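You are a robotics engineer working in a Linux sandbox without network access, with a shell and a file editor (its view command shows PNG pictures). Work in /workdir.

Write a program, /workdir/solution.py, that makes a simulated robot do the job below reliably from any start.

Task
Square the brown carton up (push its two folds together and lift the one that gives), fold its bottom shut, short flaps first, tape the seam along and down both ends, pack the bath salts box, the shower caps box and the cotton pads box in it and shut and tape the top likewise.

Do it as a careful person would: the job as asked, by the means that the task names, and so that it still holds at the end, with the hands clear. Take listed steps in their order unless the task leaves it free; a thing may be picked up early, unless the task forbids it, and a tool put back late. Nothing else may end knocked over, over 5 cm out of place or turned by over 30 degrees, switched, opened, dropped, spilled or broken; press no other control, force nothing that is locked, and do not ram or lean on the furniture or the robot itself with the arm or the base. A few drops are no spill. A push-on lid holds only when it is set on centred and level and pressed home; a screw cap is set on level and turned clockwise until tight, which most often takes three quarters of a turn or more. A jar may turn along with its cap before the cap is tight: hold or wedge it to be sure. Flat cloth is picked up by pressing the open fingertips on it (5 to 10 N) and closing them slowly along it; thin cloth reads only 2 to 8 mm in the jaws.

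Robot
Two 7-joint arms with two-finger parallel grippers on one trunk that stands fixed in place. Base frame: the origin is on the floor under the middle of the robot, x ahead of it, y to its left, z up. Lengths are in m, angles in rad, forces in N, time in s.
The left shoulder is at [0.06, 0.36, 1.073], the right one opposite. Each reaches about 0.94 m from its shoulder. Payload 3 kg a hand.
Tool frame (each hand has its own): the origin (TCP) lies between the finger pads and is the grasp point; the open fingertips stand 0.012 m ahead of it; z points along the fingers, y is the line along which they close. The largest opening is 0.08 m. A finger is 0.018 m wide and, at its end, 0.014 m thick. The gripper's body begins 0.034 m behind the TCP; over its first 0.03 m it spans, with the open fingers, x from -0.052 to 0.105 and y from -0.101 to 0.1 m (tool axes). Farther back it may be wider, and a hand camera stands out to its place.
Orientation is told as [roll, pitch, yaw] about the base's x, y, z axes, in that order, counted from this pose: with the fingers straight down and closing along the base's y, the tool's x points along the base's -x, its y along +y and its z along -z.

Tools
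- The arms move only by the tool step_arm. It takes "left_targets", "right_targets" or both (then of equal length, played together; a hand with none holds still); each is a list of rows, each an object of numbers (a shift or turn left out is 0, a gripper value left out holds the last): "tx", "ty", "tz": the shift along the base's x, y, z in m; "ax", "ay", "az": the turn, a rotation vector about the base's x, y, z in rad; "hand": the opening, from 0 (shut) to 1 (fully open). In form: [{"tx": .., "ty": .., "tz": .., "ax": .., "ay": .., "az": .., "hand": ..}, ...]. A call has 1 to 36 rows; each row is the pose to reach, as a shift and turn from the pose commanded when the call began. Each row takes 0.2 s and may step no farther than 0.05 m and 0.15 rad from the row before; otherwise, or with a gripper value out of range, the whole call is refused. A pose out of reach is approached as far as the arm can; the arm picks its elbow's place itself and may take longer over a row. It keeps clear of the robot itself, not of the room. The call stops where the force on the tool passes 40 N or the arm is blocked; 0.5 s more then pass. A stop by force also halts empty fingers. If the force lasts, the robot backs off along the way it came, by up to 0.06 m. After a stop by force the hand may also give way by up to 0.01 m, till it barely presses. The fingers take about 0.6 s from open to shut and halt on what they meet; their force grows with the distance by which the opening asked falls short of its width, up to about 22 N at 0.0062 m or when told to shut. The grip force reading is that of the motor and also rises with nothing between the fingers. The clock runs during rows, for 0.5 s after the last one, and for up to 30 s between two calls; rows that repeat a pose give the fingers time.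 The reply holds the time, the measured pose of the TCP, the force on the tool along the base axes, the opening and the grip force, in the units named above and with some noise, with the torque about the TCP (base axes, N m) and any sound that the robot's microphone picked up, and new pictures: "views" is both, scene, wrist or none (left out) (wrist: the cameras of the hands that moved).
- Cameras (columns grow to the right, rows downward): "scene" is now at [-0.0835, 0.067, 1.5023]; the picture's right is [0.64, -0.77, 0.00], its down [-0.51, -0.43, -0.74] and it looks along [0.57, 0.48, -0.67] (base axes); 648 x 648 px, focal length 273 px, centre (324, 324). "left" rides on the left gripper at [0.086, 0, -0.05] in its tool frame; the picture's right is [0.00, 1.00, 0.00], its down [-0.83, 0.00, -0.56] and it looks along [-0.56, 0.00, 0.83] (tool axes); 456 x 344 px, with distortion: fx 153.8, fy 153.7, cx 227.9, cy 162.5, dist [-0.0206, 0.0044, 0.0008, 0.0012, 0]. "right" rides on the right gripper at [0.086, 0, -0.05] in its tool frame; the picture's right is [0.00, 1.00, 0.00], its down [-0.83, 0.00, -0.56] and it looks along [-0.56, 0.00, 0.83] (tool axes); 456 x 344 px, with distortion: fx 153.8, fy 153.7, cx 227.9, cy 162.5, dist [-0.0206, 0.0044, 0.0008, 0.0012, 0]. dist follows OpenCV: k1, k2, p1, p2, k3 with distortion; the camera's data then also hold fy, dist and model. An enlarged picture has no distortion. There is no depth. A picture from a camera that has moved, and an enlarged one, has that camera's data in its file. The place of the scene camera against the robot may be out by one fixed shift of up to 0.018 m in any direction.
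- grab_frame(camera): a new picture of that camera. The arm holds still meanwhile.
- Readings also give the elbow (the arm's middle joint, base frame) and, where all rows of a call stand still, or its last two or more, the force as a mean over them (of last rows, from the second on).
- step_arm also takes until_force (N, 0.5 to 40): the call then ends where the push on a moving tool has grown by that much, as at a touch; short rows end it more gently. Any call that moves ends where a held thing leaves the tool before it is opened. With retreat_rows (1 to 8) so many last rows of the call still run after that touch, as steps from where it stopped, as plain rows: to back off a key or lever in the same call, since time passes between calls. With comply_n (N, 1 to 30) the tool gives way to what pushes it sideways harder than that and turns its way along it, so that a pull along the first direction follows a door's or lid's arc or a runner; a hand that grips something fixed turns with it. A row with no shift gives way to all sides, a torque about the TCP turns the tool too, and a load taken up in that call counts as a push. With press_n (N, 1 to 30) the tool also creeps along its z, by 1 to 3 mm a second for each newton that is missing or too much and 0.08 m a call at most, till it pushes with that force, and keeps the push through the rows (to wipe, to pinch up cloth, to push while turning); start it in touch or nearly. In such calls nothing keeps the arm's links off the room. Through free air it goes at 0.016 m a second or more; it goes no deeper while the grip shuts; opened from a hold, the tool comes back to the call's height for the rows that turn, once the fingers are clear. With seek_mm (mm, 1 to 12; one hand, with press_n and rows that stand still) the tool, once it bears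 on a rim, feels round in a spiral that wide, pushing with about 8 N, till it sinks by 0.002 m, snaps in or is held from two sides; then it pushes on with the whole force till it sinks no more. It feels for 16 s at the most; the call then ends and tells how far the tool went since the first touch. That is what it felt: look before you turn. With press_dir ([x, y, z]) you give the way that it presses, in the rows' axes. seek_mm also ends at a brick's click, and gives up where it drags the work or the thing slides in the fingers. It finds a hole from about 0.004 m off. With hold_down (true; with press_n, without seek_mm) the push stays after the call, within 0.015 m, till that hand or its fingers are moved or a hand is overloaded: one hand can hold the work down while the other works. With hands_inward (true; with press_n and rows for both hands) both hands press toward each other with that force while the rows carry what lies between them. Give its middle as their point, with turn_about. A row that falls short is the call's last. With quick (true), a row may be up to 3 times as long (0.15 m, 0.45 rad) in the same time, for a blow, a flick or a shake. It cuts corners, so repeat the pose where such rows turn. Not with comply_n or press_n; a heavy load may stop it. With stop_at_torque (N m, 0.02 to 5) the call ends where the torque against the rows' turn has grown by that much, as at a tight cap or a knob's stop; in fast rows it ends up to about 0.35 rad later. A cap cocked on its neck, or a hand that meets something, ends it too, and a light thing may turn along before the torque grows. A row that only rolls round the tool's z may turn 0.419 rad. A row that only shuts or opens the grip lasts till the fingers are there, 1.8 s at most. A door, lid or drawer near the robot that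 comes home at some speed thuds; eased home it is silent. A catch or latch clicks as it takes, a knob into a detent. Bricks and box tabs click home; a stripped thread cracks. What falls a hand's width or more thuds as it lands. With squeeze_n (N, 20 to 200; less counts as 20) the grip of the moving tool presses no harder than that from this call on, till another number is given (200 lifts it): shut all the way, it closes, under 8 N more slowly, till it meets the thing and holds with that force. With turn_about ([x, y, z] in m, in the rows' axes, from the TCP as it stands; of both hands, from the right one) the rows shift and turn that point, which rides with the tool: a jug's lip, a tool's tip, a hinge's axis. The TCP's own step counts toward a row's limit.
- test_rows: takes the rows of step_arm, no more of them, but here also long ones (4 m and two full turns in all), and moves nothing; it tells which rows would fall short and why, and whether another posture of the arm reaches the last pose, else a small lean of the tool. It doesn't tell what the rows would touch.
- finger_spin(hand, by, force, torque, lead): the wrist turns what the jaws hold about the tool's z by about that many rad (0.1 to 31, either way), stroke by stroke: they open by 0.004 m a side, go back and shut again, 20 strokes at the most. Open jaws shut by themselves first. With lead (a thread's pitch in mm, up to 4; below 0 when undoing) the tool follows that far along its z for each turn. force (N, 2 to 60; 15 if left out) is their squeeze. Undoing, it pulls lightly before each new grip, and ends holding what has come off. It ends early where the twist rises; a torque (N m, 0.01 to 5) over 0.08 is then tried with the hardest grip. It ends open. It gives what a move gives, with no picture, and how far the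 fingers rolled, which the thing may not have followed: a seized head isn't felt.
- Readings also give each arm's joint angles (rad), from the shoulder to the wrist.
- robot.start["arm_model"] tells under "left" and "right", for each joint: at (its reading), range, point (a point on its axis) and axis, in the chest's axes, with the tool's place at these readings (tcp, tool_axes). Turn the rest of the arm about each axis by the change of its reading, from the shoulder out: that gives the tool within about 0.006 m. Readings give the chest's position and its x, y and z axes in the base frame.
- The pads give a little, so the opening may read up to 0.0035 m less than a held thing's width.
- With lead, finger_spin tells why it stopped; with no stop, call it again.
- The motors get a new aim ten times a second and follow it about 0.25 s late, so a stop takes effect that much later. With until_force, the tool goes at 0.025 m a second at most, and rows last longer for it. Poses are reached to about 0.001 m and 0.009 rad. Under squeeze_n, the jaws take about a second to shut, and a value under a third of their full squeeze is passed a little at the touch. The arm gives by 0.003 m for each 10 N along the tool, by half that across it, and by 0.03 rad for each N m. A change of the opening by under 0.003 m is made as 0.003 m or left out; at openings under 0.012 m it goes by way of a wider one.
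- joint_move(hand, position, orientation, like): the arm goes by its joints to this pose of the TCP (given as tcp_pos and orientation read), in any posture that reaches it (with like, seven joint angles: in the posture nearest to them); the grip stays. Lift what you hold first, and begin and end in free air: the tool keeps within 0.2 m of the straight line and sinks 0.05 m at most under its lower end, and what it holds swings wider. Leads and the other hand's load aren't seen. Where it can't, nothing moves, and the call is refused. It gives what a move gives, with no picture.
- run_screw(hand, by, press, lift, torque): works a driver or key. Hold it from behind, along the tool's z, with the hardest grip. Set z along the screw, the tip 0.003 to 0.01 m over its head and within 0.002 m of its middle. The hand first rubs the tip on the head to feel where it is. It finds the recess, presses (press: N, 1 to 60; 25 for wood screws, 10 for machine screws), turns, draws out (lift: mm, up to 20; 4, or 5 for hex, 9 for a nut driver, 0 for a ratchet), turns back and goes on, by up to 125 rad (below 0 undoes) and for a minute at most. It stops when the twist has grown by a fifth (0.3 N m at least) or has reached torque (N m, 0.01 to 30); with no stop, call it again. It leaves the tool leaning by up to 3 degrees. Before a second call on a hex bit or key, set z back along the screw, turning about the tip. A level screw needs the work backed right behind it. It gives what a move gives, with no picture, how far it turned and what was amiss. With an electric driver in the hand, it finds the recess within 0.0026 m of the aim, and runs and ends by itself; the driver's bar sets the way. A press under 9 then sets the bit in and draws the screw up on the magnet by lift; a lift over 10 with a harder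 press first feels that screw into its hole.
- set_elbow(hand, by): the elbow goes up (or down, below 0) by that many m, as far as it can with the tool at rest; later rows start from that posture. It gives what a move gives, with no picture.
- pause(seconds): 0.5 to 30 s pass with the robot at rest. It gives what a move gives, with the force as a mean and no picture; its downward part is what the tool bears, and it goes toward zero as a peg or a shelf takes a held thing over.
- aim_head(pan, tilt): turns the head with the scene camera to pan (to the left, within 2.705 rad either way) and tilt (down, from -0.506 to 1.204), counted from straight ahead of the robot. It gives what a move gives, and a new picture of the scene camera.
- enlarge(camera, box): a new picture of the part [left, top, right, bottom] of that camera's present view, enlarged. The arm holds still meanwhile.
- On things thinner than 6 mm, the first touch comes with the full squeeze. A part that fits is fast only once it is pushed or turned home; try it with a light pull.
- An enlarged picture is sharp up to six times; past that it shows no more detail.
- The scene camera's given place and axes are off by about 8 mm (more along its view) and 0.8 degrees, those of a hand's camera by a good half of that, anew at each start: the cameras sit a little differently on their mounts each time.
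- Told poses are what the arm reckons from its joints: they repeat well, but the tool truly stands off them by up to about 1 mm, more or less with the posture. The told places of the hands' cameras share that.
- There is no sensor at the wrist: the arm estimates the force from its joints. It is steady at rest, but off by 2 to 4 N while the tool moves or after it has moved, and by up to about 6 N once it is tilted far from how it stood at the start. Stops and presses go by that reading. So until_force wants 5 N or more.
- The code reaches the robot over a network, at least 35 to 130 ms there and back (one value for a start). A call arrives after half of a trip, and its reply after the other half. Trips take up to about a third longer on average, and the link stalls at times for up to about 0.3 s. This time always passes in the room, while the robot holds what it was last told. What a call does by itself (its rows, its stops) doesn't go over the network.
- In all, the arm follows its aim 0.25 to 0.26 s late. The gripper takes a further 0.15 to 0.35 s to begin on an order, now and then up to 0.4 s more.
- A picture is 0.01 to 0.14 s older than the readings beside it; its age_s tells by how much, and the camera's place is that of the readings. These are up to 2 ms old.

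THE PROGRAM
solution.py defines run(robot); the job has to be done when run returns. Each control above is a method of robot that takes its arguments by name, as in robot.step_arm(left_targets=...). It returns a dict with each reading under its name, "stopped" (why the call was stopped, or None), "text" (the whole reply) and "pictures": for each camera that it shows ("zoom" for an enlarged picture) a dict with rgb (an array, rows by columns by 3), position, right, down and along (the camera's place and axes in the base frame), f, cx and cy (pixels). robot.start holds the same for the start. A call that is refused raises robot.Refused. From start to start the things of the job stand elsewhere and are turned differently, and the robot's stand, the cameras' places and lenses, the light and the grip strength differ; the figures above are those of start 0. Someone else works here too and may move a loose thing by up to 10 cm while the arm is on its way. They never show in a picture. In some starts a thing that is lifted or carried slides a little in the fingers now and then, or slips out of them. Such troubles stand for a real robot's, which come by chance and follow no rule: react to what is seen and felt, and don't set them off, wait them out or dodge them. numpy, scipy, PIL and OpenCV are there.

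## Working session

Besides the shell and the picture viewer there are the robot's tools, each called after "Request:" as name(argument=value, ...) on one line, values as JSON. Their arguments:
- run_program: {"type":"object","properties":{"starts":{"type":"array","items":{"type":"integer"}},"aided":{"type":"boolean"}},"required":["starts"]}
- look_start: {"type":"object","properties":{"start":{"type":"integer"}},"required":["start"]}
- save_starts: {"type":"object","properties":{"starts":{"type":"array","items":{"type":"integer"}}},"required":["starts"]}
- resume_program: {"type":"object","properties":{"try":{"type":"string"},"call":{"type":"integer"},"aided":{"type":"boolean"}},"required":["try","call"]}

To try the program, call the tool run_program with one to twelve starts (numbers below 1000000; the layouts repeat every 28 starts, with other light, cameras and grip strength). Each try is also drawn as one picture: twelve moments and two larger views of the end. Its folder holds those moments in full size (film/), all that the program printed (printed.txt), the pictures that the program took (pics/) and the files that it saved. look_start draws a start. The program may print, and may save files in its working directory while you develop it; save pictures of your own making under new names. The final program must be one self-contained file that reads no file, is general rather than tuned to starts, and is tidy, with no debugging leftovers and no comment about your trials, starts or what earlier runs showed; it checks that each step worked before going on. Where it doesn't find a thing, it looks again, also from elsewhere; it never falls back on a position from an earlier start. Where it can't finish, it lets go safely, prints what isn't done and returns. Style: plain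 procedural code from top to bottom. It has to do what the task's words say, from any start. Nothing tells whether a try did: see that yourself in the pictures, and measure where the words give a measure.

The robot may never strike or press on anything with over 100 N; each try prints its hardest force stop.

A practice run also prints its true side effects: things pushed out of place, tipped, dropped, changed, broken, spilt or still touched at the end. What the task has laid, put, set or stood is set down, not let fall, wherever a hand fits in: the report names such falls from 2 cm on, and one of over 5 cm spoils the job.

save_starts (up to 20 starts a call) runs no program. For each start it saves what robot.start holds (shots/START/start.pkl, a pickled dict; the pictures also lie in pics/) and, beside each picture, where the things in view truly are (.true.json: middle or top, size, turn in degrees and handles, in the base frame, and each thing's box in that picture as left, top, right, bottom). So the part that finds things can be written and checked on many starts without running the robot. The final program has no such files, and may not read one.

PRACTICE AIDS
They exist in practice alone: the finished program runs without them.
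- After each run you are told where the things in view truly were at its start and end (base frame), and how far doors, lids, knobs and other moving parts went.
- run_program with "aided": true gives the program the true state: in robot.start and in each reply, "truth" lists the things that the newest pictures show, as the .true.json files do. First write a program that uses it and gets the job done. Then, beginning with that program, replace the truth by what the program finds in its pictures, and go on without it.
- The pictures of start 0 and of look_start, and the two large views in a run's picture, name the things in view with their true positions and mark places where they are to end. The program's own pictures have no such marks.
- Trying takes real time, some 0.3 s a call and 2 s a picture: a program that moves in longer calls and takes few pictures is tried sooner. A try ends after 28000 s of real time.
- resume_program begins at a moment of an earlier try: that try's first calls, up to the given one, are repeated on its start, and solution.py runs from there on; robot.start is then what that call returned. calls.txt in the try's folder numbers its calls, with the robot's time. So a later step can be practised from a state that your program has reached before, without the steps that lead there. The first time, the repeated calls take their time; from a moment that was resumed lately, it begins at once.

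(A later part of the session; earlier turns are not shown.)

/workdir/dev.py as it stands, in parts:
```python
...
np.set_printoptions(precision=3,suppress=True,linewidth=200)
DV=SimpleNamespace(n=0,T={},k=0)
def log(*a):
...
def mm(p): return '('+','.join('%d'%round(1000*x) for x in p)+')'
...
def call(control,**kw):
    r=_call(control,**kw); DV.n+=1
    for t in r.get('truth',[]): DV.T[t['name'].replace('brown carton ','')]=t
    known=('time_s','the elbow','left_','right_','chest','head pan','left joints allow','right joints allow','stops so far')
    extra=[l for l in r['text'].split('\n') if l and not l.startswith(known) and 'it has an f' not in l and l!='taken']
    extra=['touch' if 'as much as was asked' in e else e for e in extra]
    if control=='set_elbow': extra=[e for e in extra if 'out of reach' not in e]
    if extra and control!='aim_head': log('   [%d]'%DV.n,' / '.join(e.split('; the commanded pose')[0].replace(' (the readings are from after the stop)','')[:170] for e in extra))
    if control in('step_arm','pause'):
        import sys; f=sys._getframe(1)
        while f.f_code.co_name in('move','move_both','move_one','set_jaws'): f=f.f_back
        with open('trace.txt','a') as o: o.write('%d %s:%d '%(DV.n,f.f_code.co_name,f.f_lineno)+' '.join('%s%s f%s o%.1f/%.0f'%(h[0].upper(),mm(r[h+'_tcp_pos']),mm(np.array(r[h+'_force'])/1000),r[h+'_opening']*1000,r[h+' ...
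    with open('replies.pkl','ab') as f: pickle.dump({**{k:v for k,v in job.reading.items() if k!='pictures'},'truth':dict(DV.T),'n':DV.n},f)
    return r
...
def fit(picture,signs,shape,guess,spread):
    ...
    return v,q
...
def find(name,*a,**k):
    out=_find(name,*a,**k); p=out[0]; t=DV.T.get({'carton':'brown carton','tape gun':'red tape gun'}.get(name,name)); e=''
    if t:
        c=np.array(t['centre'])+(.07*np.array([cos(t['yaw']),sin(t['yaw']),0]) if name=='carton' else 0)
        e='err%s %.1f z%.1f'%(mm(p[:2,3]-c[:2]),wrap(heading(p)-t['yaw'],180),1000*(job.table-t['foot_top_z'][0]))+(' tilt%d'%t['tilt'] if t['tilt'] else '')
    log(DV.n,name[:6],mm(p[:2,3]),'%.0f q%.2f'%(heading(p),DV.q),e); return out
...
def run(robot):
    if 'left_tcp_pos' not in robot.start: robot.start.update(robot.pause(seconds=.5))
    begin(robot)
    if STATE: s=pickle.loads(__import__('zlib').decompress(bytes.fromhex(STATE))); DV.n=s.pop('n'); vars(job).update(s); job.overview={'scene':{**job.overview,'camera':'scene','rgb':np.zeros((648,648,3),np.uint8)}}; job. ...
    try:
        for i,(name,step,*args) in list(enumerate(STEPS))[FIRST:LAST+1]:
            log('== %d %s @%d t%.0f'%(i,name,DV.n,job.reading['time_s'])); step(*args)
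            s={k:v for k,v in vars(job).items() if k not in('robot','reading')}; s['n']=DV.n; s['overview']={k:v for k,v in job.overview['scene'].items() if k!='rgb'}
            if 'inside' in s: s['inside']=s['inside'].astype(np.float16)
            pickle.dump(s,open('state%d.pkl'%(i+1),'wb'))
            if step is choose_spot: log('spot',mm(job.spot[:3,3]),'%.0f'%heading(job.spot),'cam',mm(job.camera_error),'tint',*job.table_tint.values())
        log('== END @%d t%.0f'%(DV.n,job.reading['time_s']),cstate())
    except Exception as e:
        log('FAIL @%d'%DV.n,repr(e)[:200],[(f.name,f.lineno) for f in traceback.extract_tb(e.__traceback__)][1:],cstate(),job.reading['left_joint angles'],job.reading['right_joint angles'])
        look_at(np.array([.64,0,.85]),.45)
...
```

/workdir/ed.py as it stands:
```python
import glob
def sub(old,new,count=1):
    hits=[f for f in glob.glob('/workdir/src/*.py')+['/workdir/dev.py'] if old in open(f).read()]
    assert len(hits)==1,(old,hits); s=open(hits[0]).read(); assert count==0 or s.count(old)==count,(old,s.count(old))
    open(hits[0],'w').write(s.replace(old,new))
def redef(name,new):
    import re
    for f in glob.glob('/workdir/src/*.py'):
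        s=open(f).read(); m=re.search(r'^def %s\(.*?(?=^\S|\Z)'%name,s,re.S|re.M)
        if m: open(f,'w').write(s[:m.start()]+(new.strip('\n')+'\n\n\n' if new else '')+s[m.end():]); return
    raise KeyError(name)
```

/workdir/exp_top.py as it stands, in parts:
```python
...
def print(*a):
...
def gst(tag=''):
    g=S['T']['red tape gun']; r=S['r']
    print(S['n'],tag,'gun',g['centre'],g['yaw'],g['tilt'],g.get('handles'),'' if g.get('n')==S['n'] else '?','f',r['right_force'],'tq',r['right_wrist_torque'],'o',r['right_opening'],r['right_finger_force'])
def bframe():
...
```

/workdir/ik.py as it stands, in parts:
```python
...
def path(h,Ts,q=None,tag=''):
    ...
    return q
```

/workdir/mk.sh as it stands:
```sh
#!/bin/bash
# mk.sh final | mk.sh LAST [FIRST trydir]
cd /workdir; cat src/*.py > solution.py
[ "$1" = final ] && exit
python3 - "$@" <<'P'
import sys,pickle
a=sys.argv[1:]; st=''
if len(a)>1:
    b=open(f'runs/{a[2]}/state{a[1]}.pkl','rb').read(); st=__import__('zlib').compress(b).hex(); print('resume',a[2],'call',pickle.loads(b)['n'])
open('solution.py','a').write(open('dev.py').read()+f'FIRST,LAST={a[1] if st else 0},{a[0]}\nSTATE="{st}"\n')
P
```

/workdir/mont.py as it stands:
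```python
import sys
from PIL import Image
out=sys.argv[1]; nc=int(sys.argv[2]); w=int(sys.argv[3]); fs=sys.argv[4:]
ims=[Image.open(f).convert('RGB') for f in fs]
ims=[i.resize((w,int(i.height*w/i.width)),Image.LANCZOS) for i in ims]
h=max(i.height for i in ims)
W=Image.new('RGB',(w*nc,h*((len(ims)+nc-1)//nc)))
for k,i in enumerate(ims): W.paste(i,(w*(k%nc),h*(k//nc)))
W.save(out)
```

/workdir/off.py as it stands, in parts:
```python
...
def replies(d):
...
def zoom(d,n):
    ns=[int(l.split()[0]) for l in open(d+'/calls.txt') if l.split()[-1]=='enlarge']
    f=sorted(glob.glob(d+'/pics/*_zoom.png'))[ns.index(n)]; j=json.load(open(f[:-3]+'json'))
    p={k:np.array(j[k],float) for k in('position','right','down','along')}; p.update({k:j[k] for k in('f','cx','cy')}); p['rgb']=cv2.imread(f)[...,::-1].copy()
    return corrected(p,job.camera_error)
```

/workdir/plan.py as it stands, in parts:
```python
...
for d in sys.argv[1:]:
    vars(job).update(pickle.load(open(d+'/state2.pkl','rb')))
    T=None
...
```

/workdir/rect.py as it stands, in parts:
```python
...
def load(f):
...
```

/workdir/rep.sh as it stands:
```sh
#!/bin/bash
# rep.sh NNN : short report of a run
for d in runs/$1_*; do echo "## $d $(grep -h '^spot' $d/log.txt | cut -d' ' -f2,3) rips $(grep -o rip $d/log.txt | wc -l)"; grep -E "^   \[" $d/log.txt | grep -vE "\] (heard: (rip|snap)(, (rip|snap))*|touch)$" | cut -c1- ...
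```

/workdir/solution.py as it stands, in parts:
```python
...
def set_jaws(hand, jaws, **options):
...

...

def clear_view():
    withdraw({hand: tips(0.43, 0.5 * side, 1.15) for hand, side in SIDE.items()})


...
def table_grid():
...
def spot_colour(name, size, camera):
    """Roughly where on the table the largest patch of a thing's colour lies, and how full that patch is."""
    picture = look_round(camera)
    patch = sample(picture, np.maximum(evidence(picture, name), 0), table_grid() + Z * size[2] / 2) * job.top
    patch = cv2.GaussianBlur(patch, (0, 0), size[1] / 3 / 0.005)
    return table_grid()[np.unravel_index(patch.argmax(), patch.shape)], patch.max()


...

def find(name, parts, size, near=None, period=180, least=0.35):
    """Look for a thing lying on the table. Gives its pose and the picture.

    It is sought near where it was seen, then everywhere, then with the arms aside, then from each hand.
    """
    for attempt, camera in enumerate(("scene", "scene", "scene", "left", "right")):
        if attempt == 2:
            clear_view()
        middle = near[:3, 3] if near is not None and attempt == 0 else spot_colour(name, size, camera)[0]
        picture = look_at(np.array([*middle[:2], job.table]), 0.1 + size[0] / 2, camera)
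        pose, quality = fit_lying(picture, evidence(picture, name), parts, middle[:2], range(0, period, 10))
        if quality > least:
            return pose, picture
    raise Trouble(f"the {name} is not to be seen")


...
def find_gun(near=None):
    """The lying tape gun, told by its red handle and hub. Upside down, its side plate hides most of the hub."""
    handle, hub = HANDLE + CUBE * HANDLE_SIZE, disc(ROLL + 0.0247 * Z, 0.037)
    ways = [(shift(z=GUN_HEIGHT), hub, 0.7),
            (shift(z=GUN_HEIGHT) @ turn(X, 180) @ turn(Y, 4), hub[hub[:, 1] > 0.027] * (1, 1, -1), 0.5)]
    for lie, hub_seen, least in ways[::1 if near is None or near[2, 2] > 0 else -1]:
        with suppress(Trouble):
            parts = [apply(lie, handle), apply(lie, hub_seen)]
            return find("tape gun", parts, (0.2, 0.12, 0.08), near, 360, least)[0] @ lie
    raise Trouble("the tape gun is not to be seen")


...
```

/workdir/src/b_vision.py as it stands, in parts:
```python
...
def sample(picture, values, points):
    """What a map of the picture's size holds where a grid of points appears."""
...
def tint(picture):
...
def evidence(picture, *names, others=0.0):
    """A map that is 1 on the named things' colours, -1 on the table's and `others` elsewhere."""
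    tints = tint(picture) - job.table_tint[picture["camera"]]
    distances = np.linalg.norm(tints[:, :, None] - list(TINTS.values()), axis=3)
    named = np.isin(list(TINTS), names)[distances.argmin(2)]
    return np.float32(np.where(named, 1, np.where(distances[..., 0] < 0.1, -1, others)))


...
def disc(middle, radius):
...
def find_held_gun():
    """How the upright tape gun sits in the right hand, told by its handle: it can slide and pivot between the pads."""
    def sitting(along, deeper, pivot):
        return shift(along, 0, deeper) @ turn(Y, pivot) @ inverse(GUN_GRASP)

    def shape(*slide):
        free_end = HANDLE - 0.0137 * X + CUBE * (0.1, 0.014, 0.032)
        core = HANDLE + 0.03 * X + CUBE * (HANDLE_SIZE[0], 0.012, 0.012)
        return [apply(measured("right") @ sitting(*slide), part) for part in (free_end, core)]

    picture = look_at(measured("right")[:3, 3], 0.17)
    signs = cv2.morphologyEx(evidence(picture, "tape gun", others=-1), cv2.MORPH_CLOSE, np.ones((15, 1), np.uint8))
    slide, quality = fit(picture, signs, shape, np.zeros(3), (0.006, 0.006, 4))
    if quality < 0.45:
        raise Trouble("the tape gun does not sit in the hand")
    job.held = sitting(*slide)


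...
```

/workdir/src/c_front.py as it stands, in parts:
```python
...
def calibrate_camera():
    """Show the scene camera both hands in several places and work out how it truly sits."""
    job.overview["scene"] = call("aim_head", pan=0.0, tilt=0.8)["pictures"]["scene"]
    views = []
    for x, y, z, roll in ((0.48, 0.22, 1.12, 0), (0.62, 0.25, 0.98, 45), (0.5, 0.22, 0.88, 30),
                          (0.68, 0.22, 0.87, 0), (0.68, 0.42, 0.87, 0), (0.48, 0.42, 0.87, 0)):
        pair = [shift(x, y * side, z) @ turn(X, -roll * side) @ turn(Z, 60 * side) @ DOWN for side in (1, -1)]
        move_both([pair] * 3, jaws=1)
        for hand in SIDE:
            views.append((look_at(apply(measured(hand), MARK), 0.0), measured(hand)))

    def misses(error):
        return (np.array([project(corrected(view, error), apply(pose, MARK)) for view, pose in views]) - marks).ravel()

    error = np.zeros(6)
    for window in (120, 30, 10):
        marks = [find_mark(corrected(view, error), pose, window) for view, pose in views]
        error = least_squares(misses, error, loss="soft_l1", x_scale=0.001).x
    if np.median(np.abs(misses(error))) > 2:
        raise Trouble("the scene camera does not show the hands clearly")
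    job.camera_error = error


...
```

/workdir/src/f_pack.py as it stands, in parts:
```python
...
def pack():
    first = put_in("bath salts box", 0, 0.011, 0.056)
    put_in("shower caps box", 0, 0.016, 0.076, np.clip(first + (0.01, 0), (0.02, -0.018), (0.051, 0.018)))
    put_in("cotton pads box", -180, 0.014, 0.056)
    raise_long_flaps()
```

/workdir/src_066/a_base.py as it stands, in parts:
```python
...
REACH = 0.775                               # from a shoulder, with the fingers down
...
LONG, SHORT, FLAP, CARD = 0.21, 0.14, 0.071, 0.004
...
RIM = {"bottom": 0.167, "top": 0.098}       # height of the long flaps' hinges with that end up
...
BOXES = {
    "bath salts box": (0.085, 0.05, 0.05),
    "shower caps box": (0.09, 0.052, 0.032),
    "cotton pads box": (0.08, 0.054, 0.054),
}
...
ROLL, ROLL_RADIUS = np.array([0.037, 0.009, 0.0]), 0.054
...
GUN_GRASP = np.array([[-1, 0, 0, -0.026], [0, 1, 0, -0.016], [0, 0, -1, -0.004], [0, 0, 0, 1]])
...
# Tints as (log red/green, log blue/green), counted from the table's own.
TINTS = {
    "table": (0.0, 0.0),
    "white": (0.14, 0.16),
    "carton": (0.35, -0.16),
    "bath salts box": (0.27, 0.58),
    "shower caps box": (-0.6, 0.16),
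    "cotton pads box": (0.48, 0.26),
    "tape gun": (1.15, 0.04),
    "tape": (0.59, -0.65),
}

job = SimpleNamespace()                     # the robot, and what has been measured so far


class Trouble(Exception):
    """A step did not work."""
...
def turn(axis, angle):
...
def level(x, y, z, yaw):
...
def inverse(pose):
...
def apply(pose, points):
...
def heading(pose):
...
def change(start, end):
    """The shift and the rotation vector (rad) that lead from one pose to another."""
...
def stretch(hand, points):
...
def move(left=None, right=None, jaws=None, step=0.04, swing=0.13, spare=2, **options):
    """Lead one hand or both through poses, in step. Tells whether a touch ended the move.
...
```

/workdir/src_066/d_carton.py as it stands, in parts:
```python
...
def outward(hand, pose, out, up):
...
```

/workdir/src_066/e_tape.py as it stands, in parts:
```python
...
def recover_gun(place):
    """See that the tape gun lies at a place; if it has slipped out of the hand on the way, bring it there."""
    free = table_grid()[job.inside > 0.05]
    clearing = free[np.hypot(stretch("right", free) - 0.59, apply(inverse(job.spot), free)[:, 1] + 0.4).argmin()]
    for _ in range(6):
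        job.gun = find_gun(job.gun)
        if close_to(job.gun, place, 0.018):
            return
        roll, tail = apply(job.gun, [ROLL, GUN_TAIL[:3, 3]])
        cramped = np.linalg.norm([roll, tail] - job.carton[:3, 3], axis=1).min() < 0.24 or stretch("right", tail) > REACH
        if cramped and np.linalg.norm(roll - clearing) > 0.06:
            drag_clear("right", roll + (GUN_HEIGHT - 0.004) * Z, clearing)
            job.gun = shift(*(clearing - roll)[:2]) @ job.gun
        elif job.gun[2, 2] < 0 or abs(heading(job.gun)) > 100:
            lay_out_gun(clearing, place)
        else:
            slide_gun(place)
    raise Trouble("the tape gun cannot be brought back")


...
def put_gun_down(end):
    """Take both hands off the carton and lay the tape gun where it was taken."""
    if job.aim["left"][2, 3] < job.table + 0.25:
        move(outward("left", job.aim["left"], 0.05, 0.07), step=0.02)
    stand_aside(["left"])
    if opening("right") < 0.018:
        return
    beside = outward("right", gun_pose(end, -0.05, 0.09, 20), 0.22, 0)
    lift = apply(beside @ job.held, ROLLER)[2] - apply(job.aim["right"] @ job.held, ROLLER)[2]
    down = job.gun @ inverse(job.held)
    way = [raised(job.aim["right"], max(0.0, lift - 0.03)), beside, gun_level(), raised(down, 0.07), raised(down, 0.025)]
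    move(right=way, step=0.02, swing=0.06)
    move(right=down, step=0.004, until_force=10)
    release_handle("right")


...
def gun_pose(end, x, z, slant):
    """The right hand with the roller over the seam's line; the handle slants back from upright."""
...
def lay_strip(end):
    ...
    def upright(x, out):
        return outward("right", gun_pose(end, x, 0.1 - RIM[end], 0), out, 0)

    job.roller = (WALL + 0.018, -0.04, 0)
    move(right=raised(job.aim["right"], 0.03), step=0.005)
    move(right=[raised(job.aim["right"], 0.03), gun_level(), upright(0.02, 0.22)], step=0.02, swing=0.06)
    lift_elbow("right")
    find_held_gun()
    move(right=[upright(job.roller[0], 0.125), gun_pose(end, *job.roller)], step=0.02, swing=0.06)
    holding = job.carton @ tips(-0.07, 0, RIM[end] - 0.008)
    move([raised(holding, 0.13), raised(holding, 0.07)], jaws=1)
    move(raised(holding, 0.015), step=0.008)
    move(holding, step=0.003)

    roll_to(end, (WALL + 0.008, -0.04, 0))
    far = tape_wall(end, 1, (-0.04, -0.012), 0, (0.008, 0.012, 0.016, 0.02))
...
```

```bash
cd /workdir && ./rep.sh 070 | cut -c1-230; cut -c1-150 runs/070_start52/log.txt | head -24; grep -E "tape g|spot |==" runs/070_start47/log.txt | cut -c1-120 | head -40; grep -h "spot left" runs/070*/log.txt | cut -d' ' -f4,7- | tr '\n' ';' | sed 's/full//g'
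```

```text
## runs/070_start0 (624,191,742) 17 rips 28
   [241] heard: thud / stopped in row 21 (left hand): the held thing left the tool
== END @384 t841 w93 b:89,89,90,90 t:90,90,90,90
## runs/070_start35 (630,0,735) 0 rips 26
   [77] stopped in row 10 (left hand): the held thing left the tool
== END @356 t743 w93 b:89,89,90,90 t:89,89,90,90
## runs/070_start43 (690,0,738) 0 rips 25
== END @389 t806 w93 b:89,89,90,90 t:90,90,90,90
## runs/070_start44 (630,0,743) 0 rips 22
   [76] stopped in row 5 (left hand): the held thing left the tool
   [88] stopped in row 6 (left hand): the held thing left the tool
== END @371 t754 w93 b:89,89,90,90 t:90,90,90,90
## runs/070_start45 (627,-66,736) -6 rips 23
== END @362 t752 w91 b:89,89,90,90 t:90,87,90,90
## runs/070_start47 (630,0,731) 0 rips 0
   [48] stopped in row 6 (left hand): the held thing left the tool
   [196] right hand out of reach, approached as far as the arm can: row 14 (row 14: the arm is stretched; short by 0.013 m and 0.052 rad)
FAIL @196 Trouble('a pose is out of reach') [('tape', 1258), ('recover_gun', 1117), ('drag_clear', 677), ('move_one', 226), ('move', 211)] w93 b:96,94,52,53 t:0,0,1,1 
## runs/070_start49 (629,33,748) 3 rips 25
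== END @325 t689 w93 b:89,89,90,90 t:90,90,90,90
## runs/070_start50 (640,-113,735) -10 rips 25
== END @399 t851 w91 b:89,89,90,90 t:90,90,90,90
## runs/070_start52  rips 0
FAIL @55 Trouble('the tape gun is not to be seen') [('choose_spot', 653), ('find_gun', 445)] w178 b:0,-,0,0 t:0,-,0,0 
## runs/070_start54 (630,22,744) 2 rips 26
== END @351 t728 w93 b:89,89,90,90 t:90,90,90,90
== 0 calibrate the scene camera @0 t0
== 1 feel the table @19 t15
25 carton (664,-234) 127 q0.97 err(9,-3) 0.5 z-8.0
   [27] touch
30 carton (657,-231) 126 q0.94 err(2,-1) 0.4 z-0.3
== 2 choose a work spot @33 t35
41 spot left tape g (250,-1000) full 0.00 
43 spot right tape g (755,-525) full 0.24 
52 spot left tape g (250,-1000) full 0.00 
54 spot right tape g (755,-530) full 0.25 
FAIL @55 Trouble('the tape gun is not to be seen') [('choose_spot', 653), ('find_gun', 445)] w178 b:0,-,0,0 t:0,-,0,0 [-0.023, -0.541, -0.279, 2.347, 
== 0 calibrate the scene camera @0 t0
== 1 feel the table @19 t15
== 2 choose a work spot @33 t38
35 tape g (850,-335) 14 q0.96 err(0,2) 0.5 z-0.1
spot (630,0,731) 0 cam (2,5,-10,17,-2,-1) tint [-0.116 -0.141] [-0.023 -0.139] [-0.131 -0.202]
== 3 move the boxes aside @35 t38
== 4 bring the tape gun within reach @108 t143
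109 tape g (849,-335) 14 q0.96 err(-1,2) 0.5 z-0.1
== 5 slide the flat carton to the spot @109 t143
== 6 square the carton up @117 t160
== 7 stand it bottom up @131 t206
== 8 fold the bottom shut @139 t225
== 9 tape the bottom @160 t287
161 tape g (850,-335) 14 q0.96 err(0,2) 0.4 z-0.1
163 tape g (850,-335) 14 q0.96 err(0,2) 0.3 z-0.1
195 tape g (962,-306) 14 q0.96 err(0,1) 0.1 z-0.1
bath  0.70 err(3,6);shower 0.66 err(18,1);cotton 0.79 err(-8,-1);bath  0.65 err(1,-2);shower 0.64 err(15,5);cotton 0.75 err(-6,-5);bath  0.58 err(-19,-6);shower 0.57 err(-20,1);cotton 0.78 err(0,-1);bath  0.69 err(-5,-2);shower 0.56 err(-24,5);cotton 0.77 err(-2,-7);bath  0.66 err(0,2);shower 0.62 err(-19,6);cotton 0.79 err(1,-2);bath  0.60 err(4,5);shower 0.52 err(-25,6);cotton 0.82 err(-1,-4);bath  0.76 err(1,0);shower 0.67 err(13,9);cotton 0.81 err(-4,5);tape  0.00 ;tape  0.00 ;bath  0.52 err(-25,-6);shower 0.55 err(-21,-6);cotton 0.76 err(-10,4);
```

```bash
cd /workdir && grep -E "^(16[2-9]|17[0-9]|18[0-9]|19[0-6]) " runs/070_start47/trace.txt | cut -d' ' -f1,2,6,7,8; ls runs/070_start47/fit_1[6-9]* runs/070_start52/fit*; grep -h "^spot" runs/070*/log.txt | sed 's/.*tint//'
```

```text
162 take_handle:1018 R(798,-417,898) f(0,1,0) o47.5/0
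164 grip_handle:1025 R(820,-359,807) f(0,1,1) o47.5/0
165 grip_handle:1026 R(820,-360,757) f(0,1,1) o47.5/0
166 grip_handle:1027 R(820,-360,756) f(0,1,1) o31.7/0
167 grip_handle:1028 R(830,-357,756) f(-1,1,-1) o31.7/0
168 grip_handle:1029 R(830,-357,756) f(-1,1,-1) o22.3/6
169 grip_handle:1030 R(830,-357,756) f(-1,2,0) o22.0/28
170 lay_strip:1199 R(830,-357,786) f(1,0,-5) o22.0/28
171 lay_strip:1200 R(668,-260,950) f(0,3,-4) o22.0/28
172 lay_strip:1200 R(687,-218,1000) f(0,3,-5) o22.0/28
174 lay_strip:1203 R(807,1,1028) f(2,2,-4) o22.0/29
175 lay_strip:1205 R(807,0,1028) f(1,2,-5) o22.0/28
176 lay_strip:1206 R(807,0,1029) f(1,2,-4) o22.0/27
177 lay_strip:1207 R(806,0,1029) f(1,2,-5) o22.0/28
178 roll_to:1175 R(797,0,1029) f(2,3,-5) o22.0/28
179 roll_to:1175 R(781,0,1030) f(1,3,-4) o22.0/28
180 roll_to:1175 R(777,0,1029) f(2,3,-4) o22.0/28
181 roll_to:1175 R(773,0,1030) f(2,2,-4) o22.0/28
182 roll_to:1175 R(769,0,1029) f(2,2,-4) o22.0/28
183 roll_to:1175 R(768,0,1057) f(2,3,-5) o22.0/28
184 roll_to:1175 R(769,0,1090) f(0,3,-4) o22.0/28
185 roll_to:1175 R(743,0,1079) f(4,2,-3) o22.7/28
186 put_gun_down:1143 R(742,1,1079) f(1,3,-3) o22.0/29
187 withdraw:247 R(743,0,1079) f(1,2,-4) o22.0/28
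188 put_gun_down:1151 R(599,-288,988) f(1,1,-3) o22.0/28
189 put_gun_down:1151 R(826,-358,784) f(0,1,1) o22.0/28
190 put_gun_down:1152 R(827,-358,762) f(-2,1,7) o22.0/28
191 release_handle:1040 R(826,-358,761) f(0,1,2) o47.9/0
192 release_handle:1041 R(820,-360,859) f(0,1,0) o47.9/0
193 withdraw:247 R(500,-381,1082) f(0,1,2) o47.9/0
196 drag_clear:677 R(835,-319,1024) f(-1,1,0) o47.9/0
runs/070_start47/fit_160.jpg
runs/070_start47/fit_161.jpg
runs/070_start47/fit_163.jpg
runs/070_start47/fit_173.jpg
runs/070_start47/fit_194.jpg
runs/070_start47/fit_195.jpg
runs/070_start52/fit_025.jpg
runs/070_start52/fit_030.jpg
runs/070_start52/fit_035.jpg
runs/070_start52/fit_037.jpg
runs/070_start52/fit_040.jpg
runs/070_start52/fit_042.jpg
runs/070_start52/fit_044.jpg
runs/070_start52/fit_046.jpg
runs/070_start52/fit_048.jpg
runs/070_start52/fit_051.jpg
runs/070_start52/fit_053.jpg
runs/070_start52/fit_055.jpg
 [-0.091 -0.29 ] [-0.116 -0.231] [-0.14  -0.309]
 [-0.097 -0.25 ] [-0.108 -0.267] [-0.112 -0.26 ]
 [-0.105 -0.083] [-0.177 -0.068] [-0.136 -0.108]
 [-0.208 -0.327] [-0.06  -0.299] [-0.069 -0.323]
 [-0.078 -0.209] [-0.119 -0.255] [-0.061 -0.284]
 [-0.116 -0.141] [-0.023 -0.139] [-0.131 -0.202]
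 [-0.199 -0.224] [-0.195 -0.189] [-0.148 -0.158]
 [-0.146 -0.244] [-0.151 -0.293] [-0.072 -0.269]
 [-0.082 -0.133] [-0.129 -0.152] [-0.107 -0.13 ]
```

```bash
cd /workdir && python3 mont.py /tmp/m.png 3 500 runs/070_start47/fit_163.jpg runs/070_start47/fit_173.jpg runs/070_start47/fit_195.jpg runs/070_start52/fit_035.jpg runs/070_start52/fit_044.jpg $(ls runs/070_start52/pics/*scene.png | tail -1)
```

```text
(no output)
```

View /tmp/m.png

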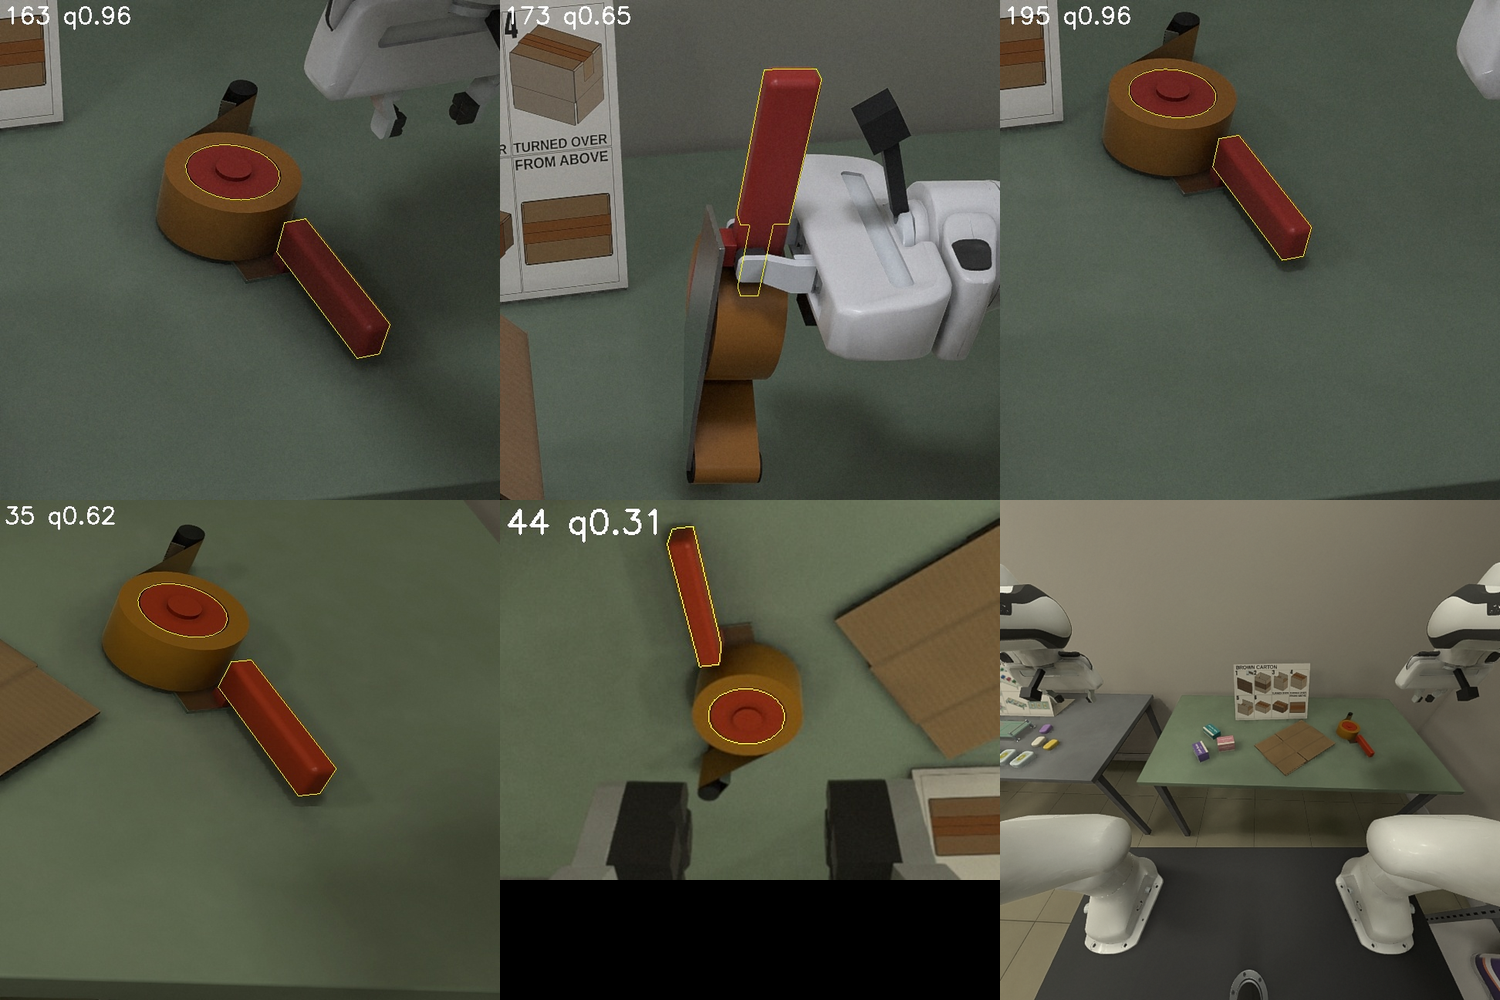

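```bash
cd /workdir && grep -E "^(17[4-9]|18[0-6]) " runs/070_start47/trace.txt | cut -d' ' -f1-5; grep -E "^(160|194) " runs/070_start47/log.txt; ls runs/070_start47/film; grep -E "^ *(170|171|172|173|174|177|182|185|188|189|190) " runs/070_start47/calls.txt; cat > /tmp/t.py <<'E'
from off import *
R=replies('runs/070_start47')
for n in range(169,191): print(n,np.round(R[n]['right_wrist_torque'],2),end='; ')
E
python3 - < /tmp/t.py
```

```text
174 lay_strip:1203 L(500,379,1083) f(-1,1,-1) o79.9/0
175 lay_strip:1205 L(564,-2,971) f(1,0,0) o79.9/0
176 lay_strip:1206 L(565,-1,922) f(0,0,11) o79.6/0
177 lay_strip:1207 L(565,-2,912) f(-4,3,20) o78.5/0
178 roll_to:1175 L(565,-2,912) f(-4,3,20) o78.5/0
179 roll_to:1175 L(565,-3,912) f(-3,2,20) o78.5/0
180 roll_to:1175 L(565,-3,912) f(-4,2,20) o78.5/0
181 roll_to:1175 L(565,-3,912) f(-4,2,20) o78.5/0
182 roll_to:1175 L(565,-3,912) f(-4,2,20) o78.5/0
183 roll_to:1175 L(565,-3,912) f(-3,2,20) o78.5/0
184 roll_to:1175 L(565,-3,912) f(-3,2,19) o78.5/0
185 roll_to:1175 L(565,-3,912) f(-4,2,20) o78.5/0
186 put_gun_down:1143 L(565,50,972) f(-1,2,-2) o79.9/0
160 CARTON (634,-1) -0 q0.95 [ 3. 80. 80. 50. 49.] err(1,1) -0.2 w93 b:96,94,49,49 t:0,0,1,0
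194 CARTON (581,20) -13 q0.95 [  3.  42.  84. 115. 128.] err(1,0) 0.6 w93 b:96,94,52,53 t:0,0,1,1
00_0s.png
01_19s.png
02_39s.png
03_47s.png
04_63s.png
05_85s.png
06_120s.png
07_144s.png
08_176s.png
09_225s.png
10_321s.png
11_370s.png
170 303.1 s step_arm
171 310.8 s step_arm
172 313.8 s step_arm
173 313.9 s enlarge
174 317.6 s step_arm
177 324.1 s step_arm
182 330.0 s step_arm
185 337.7 s step_arm
188 350.3 s step_arm
189 356.2 s step_arm
190 358.2 s step_arm
169 [-0.28 -0.25  0.27]; 170 [-0.1   0.3   0.14]; 171 [-0.11 -0.02  0.1 ]; 172 [ 0.17 -0.14 -0.18]; 173 [ 0.17 -0.14 -0.18]; 174 [ 0.2  -0.21  0.02]; 175 [ 0.12 -0.13 -0.05]; 176 [ 0.16 -0.23 -0.07]; 177 [ 0.18 -0.18 -0.09]; 178 [ 0.18 -0.19  0.04]; 179 [ 0.06 -0.19 -0.02]; 180 [ 0.04 -0.25  0.04]; 181 [ 0.1  -0.11  0.06]; 182 [ 0.18 -0.24  0.06]; 183 [ 0.26 -0.13  0.05]; 184 [ 0.08 -0.24 -0.02]; 185 [-0.12 -0.97  0.06]; 186 [-0.14 -0.16 -0.1 ]; 187 [ 0.03 -0.07 -0.13]; 188 [-0.21  0.52  0.22]; 189 [-0.29 -0.25  0.09]; 190 [-0.2  -0.27  0.19]; 
```

```bash
cd /workdir && python3 mont.py /tmp/m.png 2 640 runs/070_start47/film/10_321s.png runs/070_start47/fit_194.jpg
```

```text
(no output)
```

View /tmp/m.png

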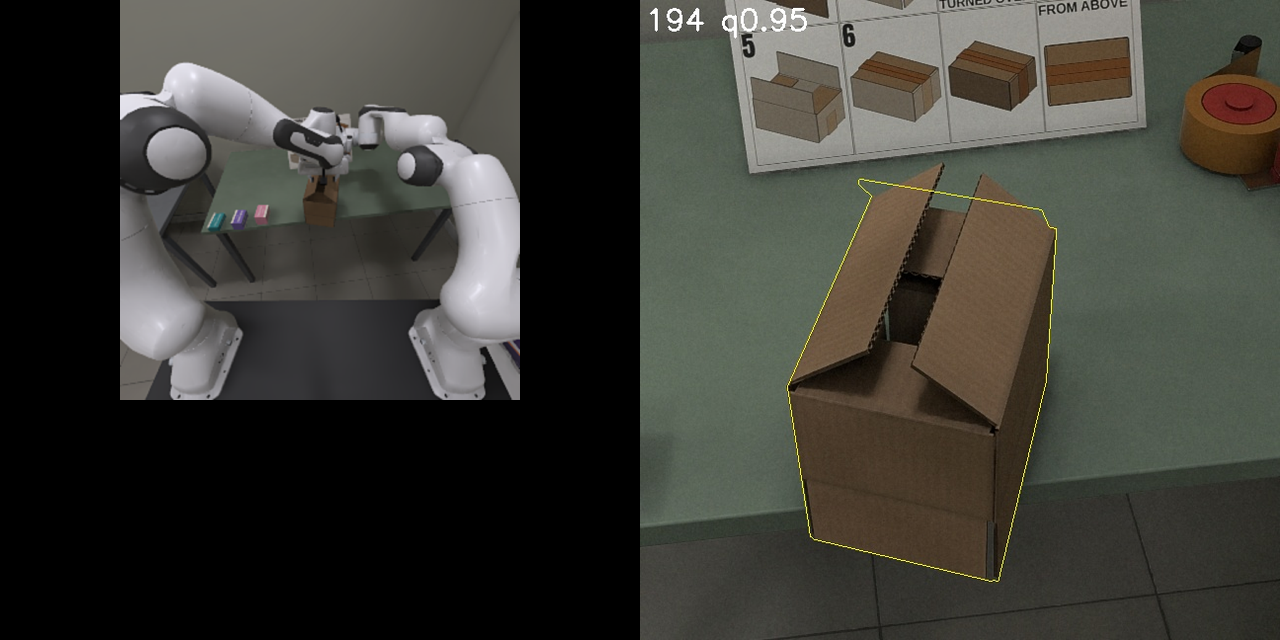

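```bash
cd /workdir && cat > tints.py <<'E'
from off import *
np.set_printoptions(precision=2,suppress=True,linewidth=200)
seen={}
for d in sorted(glob.glob('runs/0[5-9]*')):
    if os.path.exists(d+'/state2.pkl'): seen[int(d.split('start')[1])]=d
out={}
for s,d in sorted(seen.items()):
    st=pickle.load(open(d+'/state2.pkl','rb')); n=st['n']; R=replies(d)
    T=R[n]['truth']
    if not T: continue
    tt=st['table_tint']; tt=tt['scene'] if isinstance(tt,dict) else tt
    fs=sorted(glob.glob(d+'/pics/*_scene.png')); f=fs[3]; p=dict(st['overview']); p['rgb']=cv2.imread(f)[...,::-1].copy()
    logs=np.log(p['rgb'].astype(np.float32)+3); t=logs[...,::2]-logs[...,1:2]
    for name in ['red tape gun','tape','brown carton',*BOXES]:
        x=T.get('red tape gun' if name=='tape' else name)
        if not x: continue
        c=np.array(x['centre'])
        if name=='red tape gun': pts=apply(level(*c,x['yaw']),[disc(ROLL+.0247*Z,r) for r in(.005,.012,.018)])
        elif name=='tape':
            m=apply(level(*c,x['yaw']),ROLL); v=p['position']-m; v[2]=0; v/=np.linalg.norm(v); pts=np.array([[m+apply(turn(Z,a),v)*.054+z*Z for a in(-40,-30,-20,-10)] for z in(-.005,0,.005)])
        else:
            c[2]=x['foot_top_z'][1]; pts=apply(level(*c,x['yaw']),[[(a*x['size'][0],b*x['size'][1],0) for a in np.linspace(-.35,.35,9)] for b in np.linspace(-.3,.3,7)])
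        out.setdefault(name,{})[s]=np.median(sample(p,t,pts).reshape(-1,2),0)-tt
im=np.full((700,800,3),255,np.uint8); P=lambda v:(int(300+v[0]*300),int(280-v[1]*300))
cols={'red tape gun':(0,0,255),'tape':(0,160,255),'brown carton':(40,80,120),'bath salts box':(200,0,120),'shower caps box':(140,140,0),'cotton pads box':(200,150,255)}
for k,v in out.items():
    for s,x in v.items(): cv2.putText(im,str(s),P(x),0,.3,cols[k],1)
for k,v in TINTS.items():
    for w in np.reshape(v,(-1,2)): cv2.drawMarker(im,P(w),(0,0,0),0,14,2)
cv2.imwrite('/tmp/m.png',im); print(len(seen))
E
python3 tints.py
```

```text
53
```

View /tmp/m.png

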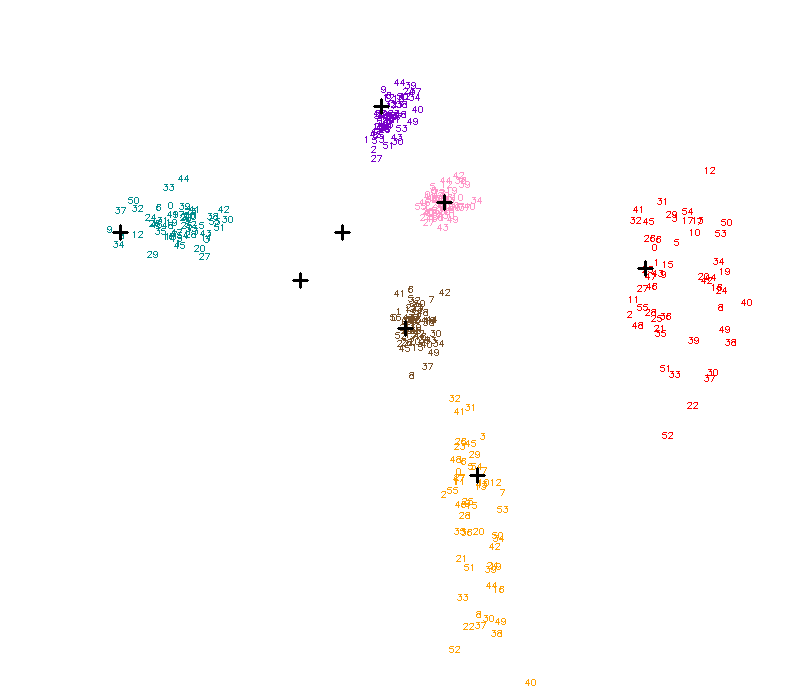

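```bash
cd /workdir && python3 - <<'E'
from ed import *
import re
s=open('src/a_base.py').read()
s=re.sub(r'TINTS = \{.*?\n\}\n','''TINTS = {
    (0.0, 0.0): "table",
    (0.14, 0.16): "white",
    (0.35, -0.16): "carton",
    (0.27, 0.58): "bath salts box",
    (-0.6, 0.16): "shower caps box",
    (0.48, 0.26): "cotton pads box",
    (1.15, 0.04): "tape gun",
    (1.15, -0.5): "tape gun",
    (0.59, -0.65): "tape",
    (0.59, -1.1): "tape",
}
''',s,flags=re.S)
open('src/a_base.py','w').write(s)
sub('tints[:, :, None] - list(TINTS.values())','tints[:, :, None] - list(TINTS)')
sub('np.isin(list(TINTS), names)','np.isin(list(TINTS.values()), names)')
sub('''    slide, quality = fit(picture, signs, shape, np.zeros(3), (0.006, 0.006, 4))
    if quality < 0.45:
        raise Trouble("the tape gun does not sit in the hand")
    job.held = sitting(*slide)
''','''    fits = [fit(picture, signs, shape, -along * X, (0.006, 0.006, 4)) for along in (0, 0.04, 0.08, 0.12)]
    slide, quality = max(fits, key=lambda found: found[1] + 0.5 * found[0][0])
    if quality > 0.4:
        job.held = sitting(*slide)
    if quality <= 0.4 or slide[0] < -0.025:
        raise Trouble("the tape gun does not sit in the hand")
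''')
sub('''    move(right=[upright(job.roller[0], 0.125), gun_pose(end, *job.roller)], step=0.02, swing=0.06)
''','''    move(right=[upright(job.roller[0], 0.125), gun_pose(end, *job.roller)], step=0.02, swing=0.06)
    find_held_gun()
''')
sub('''        return
    beside = outward("right"''','''        return
    if job.roller[2] < 20:                  # the strip was broken off: the gun may have slid
        with suppress(Trouble):
            find_held_gun()
    beside = outward("right"''')
sub('''        cramped = np.linalg.norm([roll, tail] - job.carton[:3, 3], axis=1).min() < 0.24 or stretch("right", tail) > REACH
        if cramped and np.linalg.norm(roll - clearing) > 0.06:
''','''        wrong_way = job.gun[2, 2] < 0 or abs(heading(job.gun)) > 100
        cramped = np.linalg.norm([roll, tail] - job.carton[:3, 3], axis=1).min() < 0.24
        if (cramped or wrong_way and stretch("right", tail) > REACH) and np.linalg.norm(roll - clearing) > 0.06:
''')
sub('elif job.gun[2, 2] < 0 or abs(heading(job.gun)) > 100:','elif wrong_way:')
E
cat >> dev.py <<'E'
_fh=find_held_gun
def find_held_gun():
    try: _fh()
    finally: log(DV.n,'HELD',mm(np.concatenate(change(inverse(GUN_GRASP),job.held))),'q',np.round(DV.qs[-4:],2))
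E
sed -i 's/DV.q=q$/DV.q=q; DV.qs.append(q)/; s/T={},k=0/T={},k=0,qs=[]/' dev.py
cat > /tmp/t.py <<'E'
from off import *
import re,collections
np.set_printoptions(precision=2,suppress=True,linewidth=200)
o=[]; Q=collections.defaultdict(list)
for d in sorted(glob.glob('runs/05[6-9]*')+glob.glob('runs/066*')+glob.glob('runs/070*')):
    for l in open(d+'/log.txt'):
        m=re.match(r'\d+ (bath|shower|cotton|tape|carton|CARTON).* q(\d\.\d+)',l)
        if m: Q[m[1]].append((float(m[2]),d[5:8]+'_'+d[14:]))
    for k,end in((10,'bottom'),(14,'top')):
        if not os.path.exists(d+'/state%d.pkl'%k): continue
        vars(job).update(pickle.load(open(d+'/state%d.pkl'%k,'rb')))
        try: p=zoom(d,job.n)
        except Exception as e: continue
        stations = [(x, RIM[end] + CARD / 2) for x in np.linspace(-0.09, 0.09, 9)]+[(-LONG / 2 - CARD, RIM[end] - depth) for depth in (0.018, 0.033)]
        points = [[(x, y, z) for y in (-0.05, -0.01, 0.01, 0.05)] for x, z in stations]
        t = sample(p, tint(p), apply(job.carton, points)); w=np.array((0.5, -0.5, -0.5, 0.5))
        o.append((round(float(min(t[...,1]@w)),2),round(float(min(-t[...,0]@w)),2),d[14:]))
print(sorted(o)[:12],len(o))
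for k,v in Q.items():
    b={}
    for q,d in sorted(v): b.setdefault(d,q)
    print(k,list(b.items())[:6])
E
python3 - < /tmp/t.py
```

```text
[(0.31, 0.18, '1'), (0.33, 0.13, '55'), (0.33, 0.18, '41'), (0.33, 0.18, '41'), (0.33, 0.19, '1'), (0.35, 0.17, '51'), (0.35, 0.18, '51'), (0.35, 0.19, '29'), (0.35, 0.19, '48'), (0.37, 0.19, '21'), (0.37, 0.19, '29'), (0.37, 0.19, '5')] 81
carton [('056_10', 0.88), ('066_38', 0.89), ('070_47', 0.89), ('056_16', 0.9), ('059_31', 0.9), ('066_41', 0.9)]
tape [('058_22', 0.84), ('066_33', 0.84), ('066_29', 0.89), ('070_50', 0.9), ('066_41', 0.91), ('066_30', 0.93)]
bath [('066_29', 0.56), ('058_1', 0.57), ('066_30', 0.58), ('056_16', 0.61), ('070_45', 0.61), ('056_20', 0.62)]
shower [('056_0', 0.36), ('070_0', 0.38), ('058_5', 0.48), ('056_10', 0.5), ('066_40', 0.54), ('066_38', 0.55)]
cotton [('070_45', 0.66), ('058_11', 0.7), ('070_47', 0.7), ('070_54', 0.7), ('056_13', 0.71), ('059_31', 0.71)]
CARTON [('059_35', 0.64), ('059_34', 0.71), ('070_0', 0.75), ('056_0', 0.76), ('066_29', 0.76), ('066_41', 0.77)]
```

```bash
cd /workdir && python3 - <<'E'
from ed import *
sub('period=180, least=0.35)','period=180, least=0.4)')
sub('''            clear_view()
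        middle = near''','''            clear_view()
            least -= 0.1
        middle = near''')
sub('hub, 0.7),','hub, 0.8),'); sub('(1, 1, -1), 0.5)]','(1, 1, -1), 0.6)]')
sub('''    return table_grid()[np.unravel_index(patch.argmax(), patch.shape)], patch.max()
''','''    labels = cv2.connectedComponents(np.uint8(patch >= patch.max() / 2))[1]
    return table_grid()[labels == labels.flat[patch.argmax()]].mean(0), patch.max()
''')
E
grep -h "tape g" runs/06[0-5]*/log.txt | awk '{print $6}' | sort | head -5 | tr '\n' ' '; grep "shower.*q0.3" runs/070_start0/log.txt; ./mk.sh 9 9 070_start47
cat >> solution.py <<'E'
_fh2=find_held_gun
def find_held_gun():
    DV.k+=1
    if DV.k==2:
        set_jaws('right',.36); set_jaws('right',0)
    _fh2()
E
```

```text
q0.70 q0.78 q0.78 q0.85 q0.86 219 shower (318,677) 128 q0.38 err(-1,2) 1.0 z-1.0
resume 070_start47 call 160
```

Request:
resume_program(try="070_start47", call=160, aided=true)

```text
start 47: the program ran to its end; ended at 341 s after 41 calls; force stops 1, the hardest at 50 N; side effects: none; picture: runs/071_start47/film.png
truly, at the start (base frame, m): bath salts box middle [0.647, 0.186, 0.756], turned 106.0 degrees; brown carton inside top [0.668, -0.011, 0.805], turned -93.0 degrees; shower caps box middle [0.738, 0.254, 0.747], turned 147.0 degrees; cotton pads box middle [0.876, 0.204, 0.758], turned -23.0 degrees; brown carton back bottom flap middle [0.619, -0.148, 0.742], turned to 0.0 degrees (shut 90.0, open 0.0); brown carton back wall middle [0.702, -0.153, 0.742], turned to 178.0 degrees (shut 90.0, open 0.0); brown carton back top flap middle [0.786, -0.158, 0.742], turned to 0.0 degrees (shut 90.0, open 0.0); brown carton front bottom flap middle [0.627, -0.008, 0.733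], turned to 0.0 degrees (shut 90.0, open 0.0); brown carton left bottom flap middle [0.633, 0.026, 0.74], turned to 0.0 degrees (shut 90.0, open 0.0); brown carton left wall middle [0.712, 0.022, 0.74], turned to 2.0 degrees (shut 90.0, open 0.0); red tape gun middle [0.85, -0.337, 0.76], turned 14.0 degrees; brown carton front top flap middle [0.794, -0.018, 0.733], turned to 0.0 degrees (shut 90.0, open 0.0); brown carton left top flap middle [0.792, 0.017, 0.74], turned to 0.0 degrees (shut 90.0, open 0.0)
truly, at the end (base frame, m): brown carton middle [0.556, -0.056, 0.85], turned -13.0 degrees; bath salts box middle [0.525, 0.405, 0.756], turned -180.0 degrees; brown carton inside top [0.572, 0.014, 0.893], turned -13.0 degrees; shower caps box middle [0.519, 0.519, 0.747], turned 180.0 degrees; cotton pads box middle [0.554, 0.3, 0.758], turned 0.0 degrees; brown carton right bottom flap middle [0.645, -0.001, 0.892], turned to 94.0 degrees (shut 90.0, open 0.0); brown carton right wall middle [0.679, -0.011, 0.85], turned to 87.2 degrees (shut 90.0, open 0.0); brown carton back bottom flap middle [0.589, 0.056, 0.922], turned to 49.4 degrees (shut 90.0, open 0.0); brown carton front bottom flap middle [0.562, -0.03, 0.922], turned to 48.9 degrees (shut 90.0, open 0.0); red tape gun middle [0.811, 0.056, 0.781], turned -129.0 degrees; brown carton back wall middle [0.595, 0.082, 0.85], turned to 92.8 degrees (shut 90.0, open 0.0); brown carton right top flap middle [0.679, -0.011, 0.771], turned to 1.5 degrees (shut 90.0, open 0.0); brown carton left bottom flap middle [0.505, 0.028, 0.891], turned to 96.0 degrees (shut 90.0, open 0.0); brown carton back top flap middle [0.594, 0.082, 0.767], turned to 0.8 degrees (shut 90.0, open 0.0); brown carton left wall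 middle [0.471, 0.037, 0.85], turned to 87.2 degrees (shut 90.0, open 0.0); brown carton front top flap middle [0.556, -0.056, 0.767], turned to 1.0 degrees (shut 90.0, open 0.0)
truly, parts that move: brown carton back bottom flap turns from 90 (shut) to 0 (open) degrees: 0 at the start, 0 to 86.3 on the way, 49.4 at the end; brown carton back wall turns from 90 (shut) to 0 (open) degrees: 178 at the start, 46.4 to 178 on the way, 92.8 at the end; brown carton back top flap turns from 90 (shut) to 0 (open) degrees: 0 at the start, 0 to 0.9 on the way, 0.8 at the end; brown carton front bottom flap turns from 90 (shut) to 0 (open) degrees: 0 at the start, 0 to 85.5 on the way, 48.9 at the end; brown carton left bottom flap turns from 90 (shut) to 0 (open) degrees: 0 at the start, 0 to 158.9 on the way, 96 at the end; brown carton left wall turns from 90 (shut) to 0 (open) degrees: 2 at the start, 2 to 133.6 on the way, 87.2 at the end; brown carton front top flap turns from 90 (shut) to 0 (open) degrees: 0 at the start, 0 to 1.5 on the way, 1 at the end; brown carton left top flap turns from 90 (shut) to 0 (open) degrees: 0 at the start, 0 to 0 on the way, 0 at the end
```

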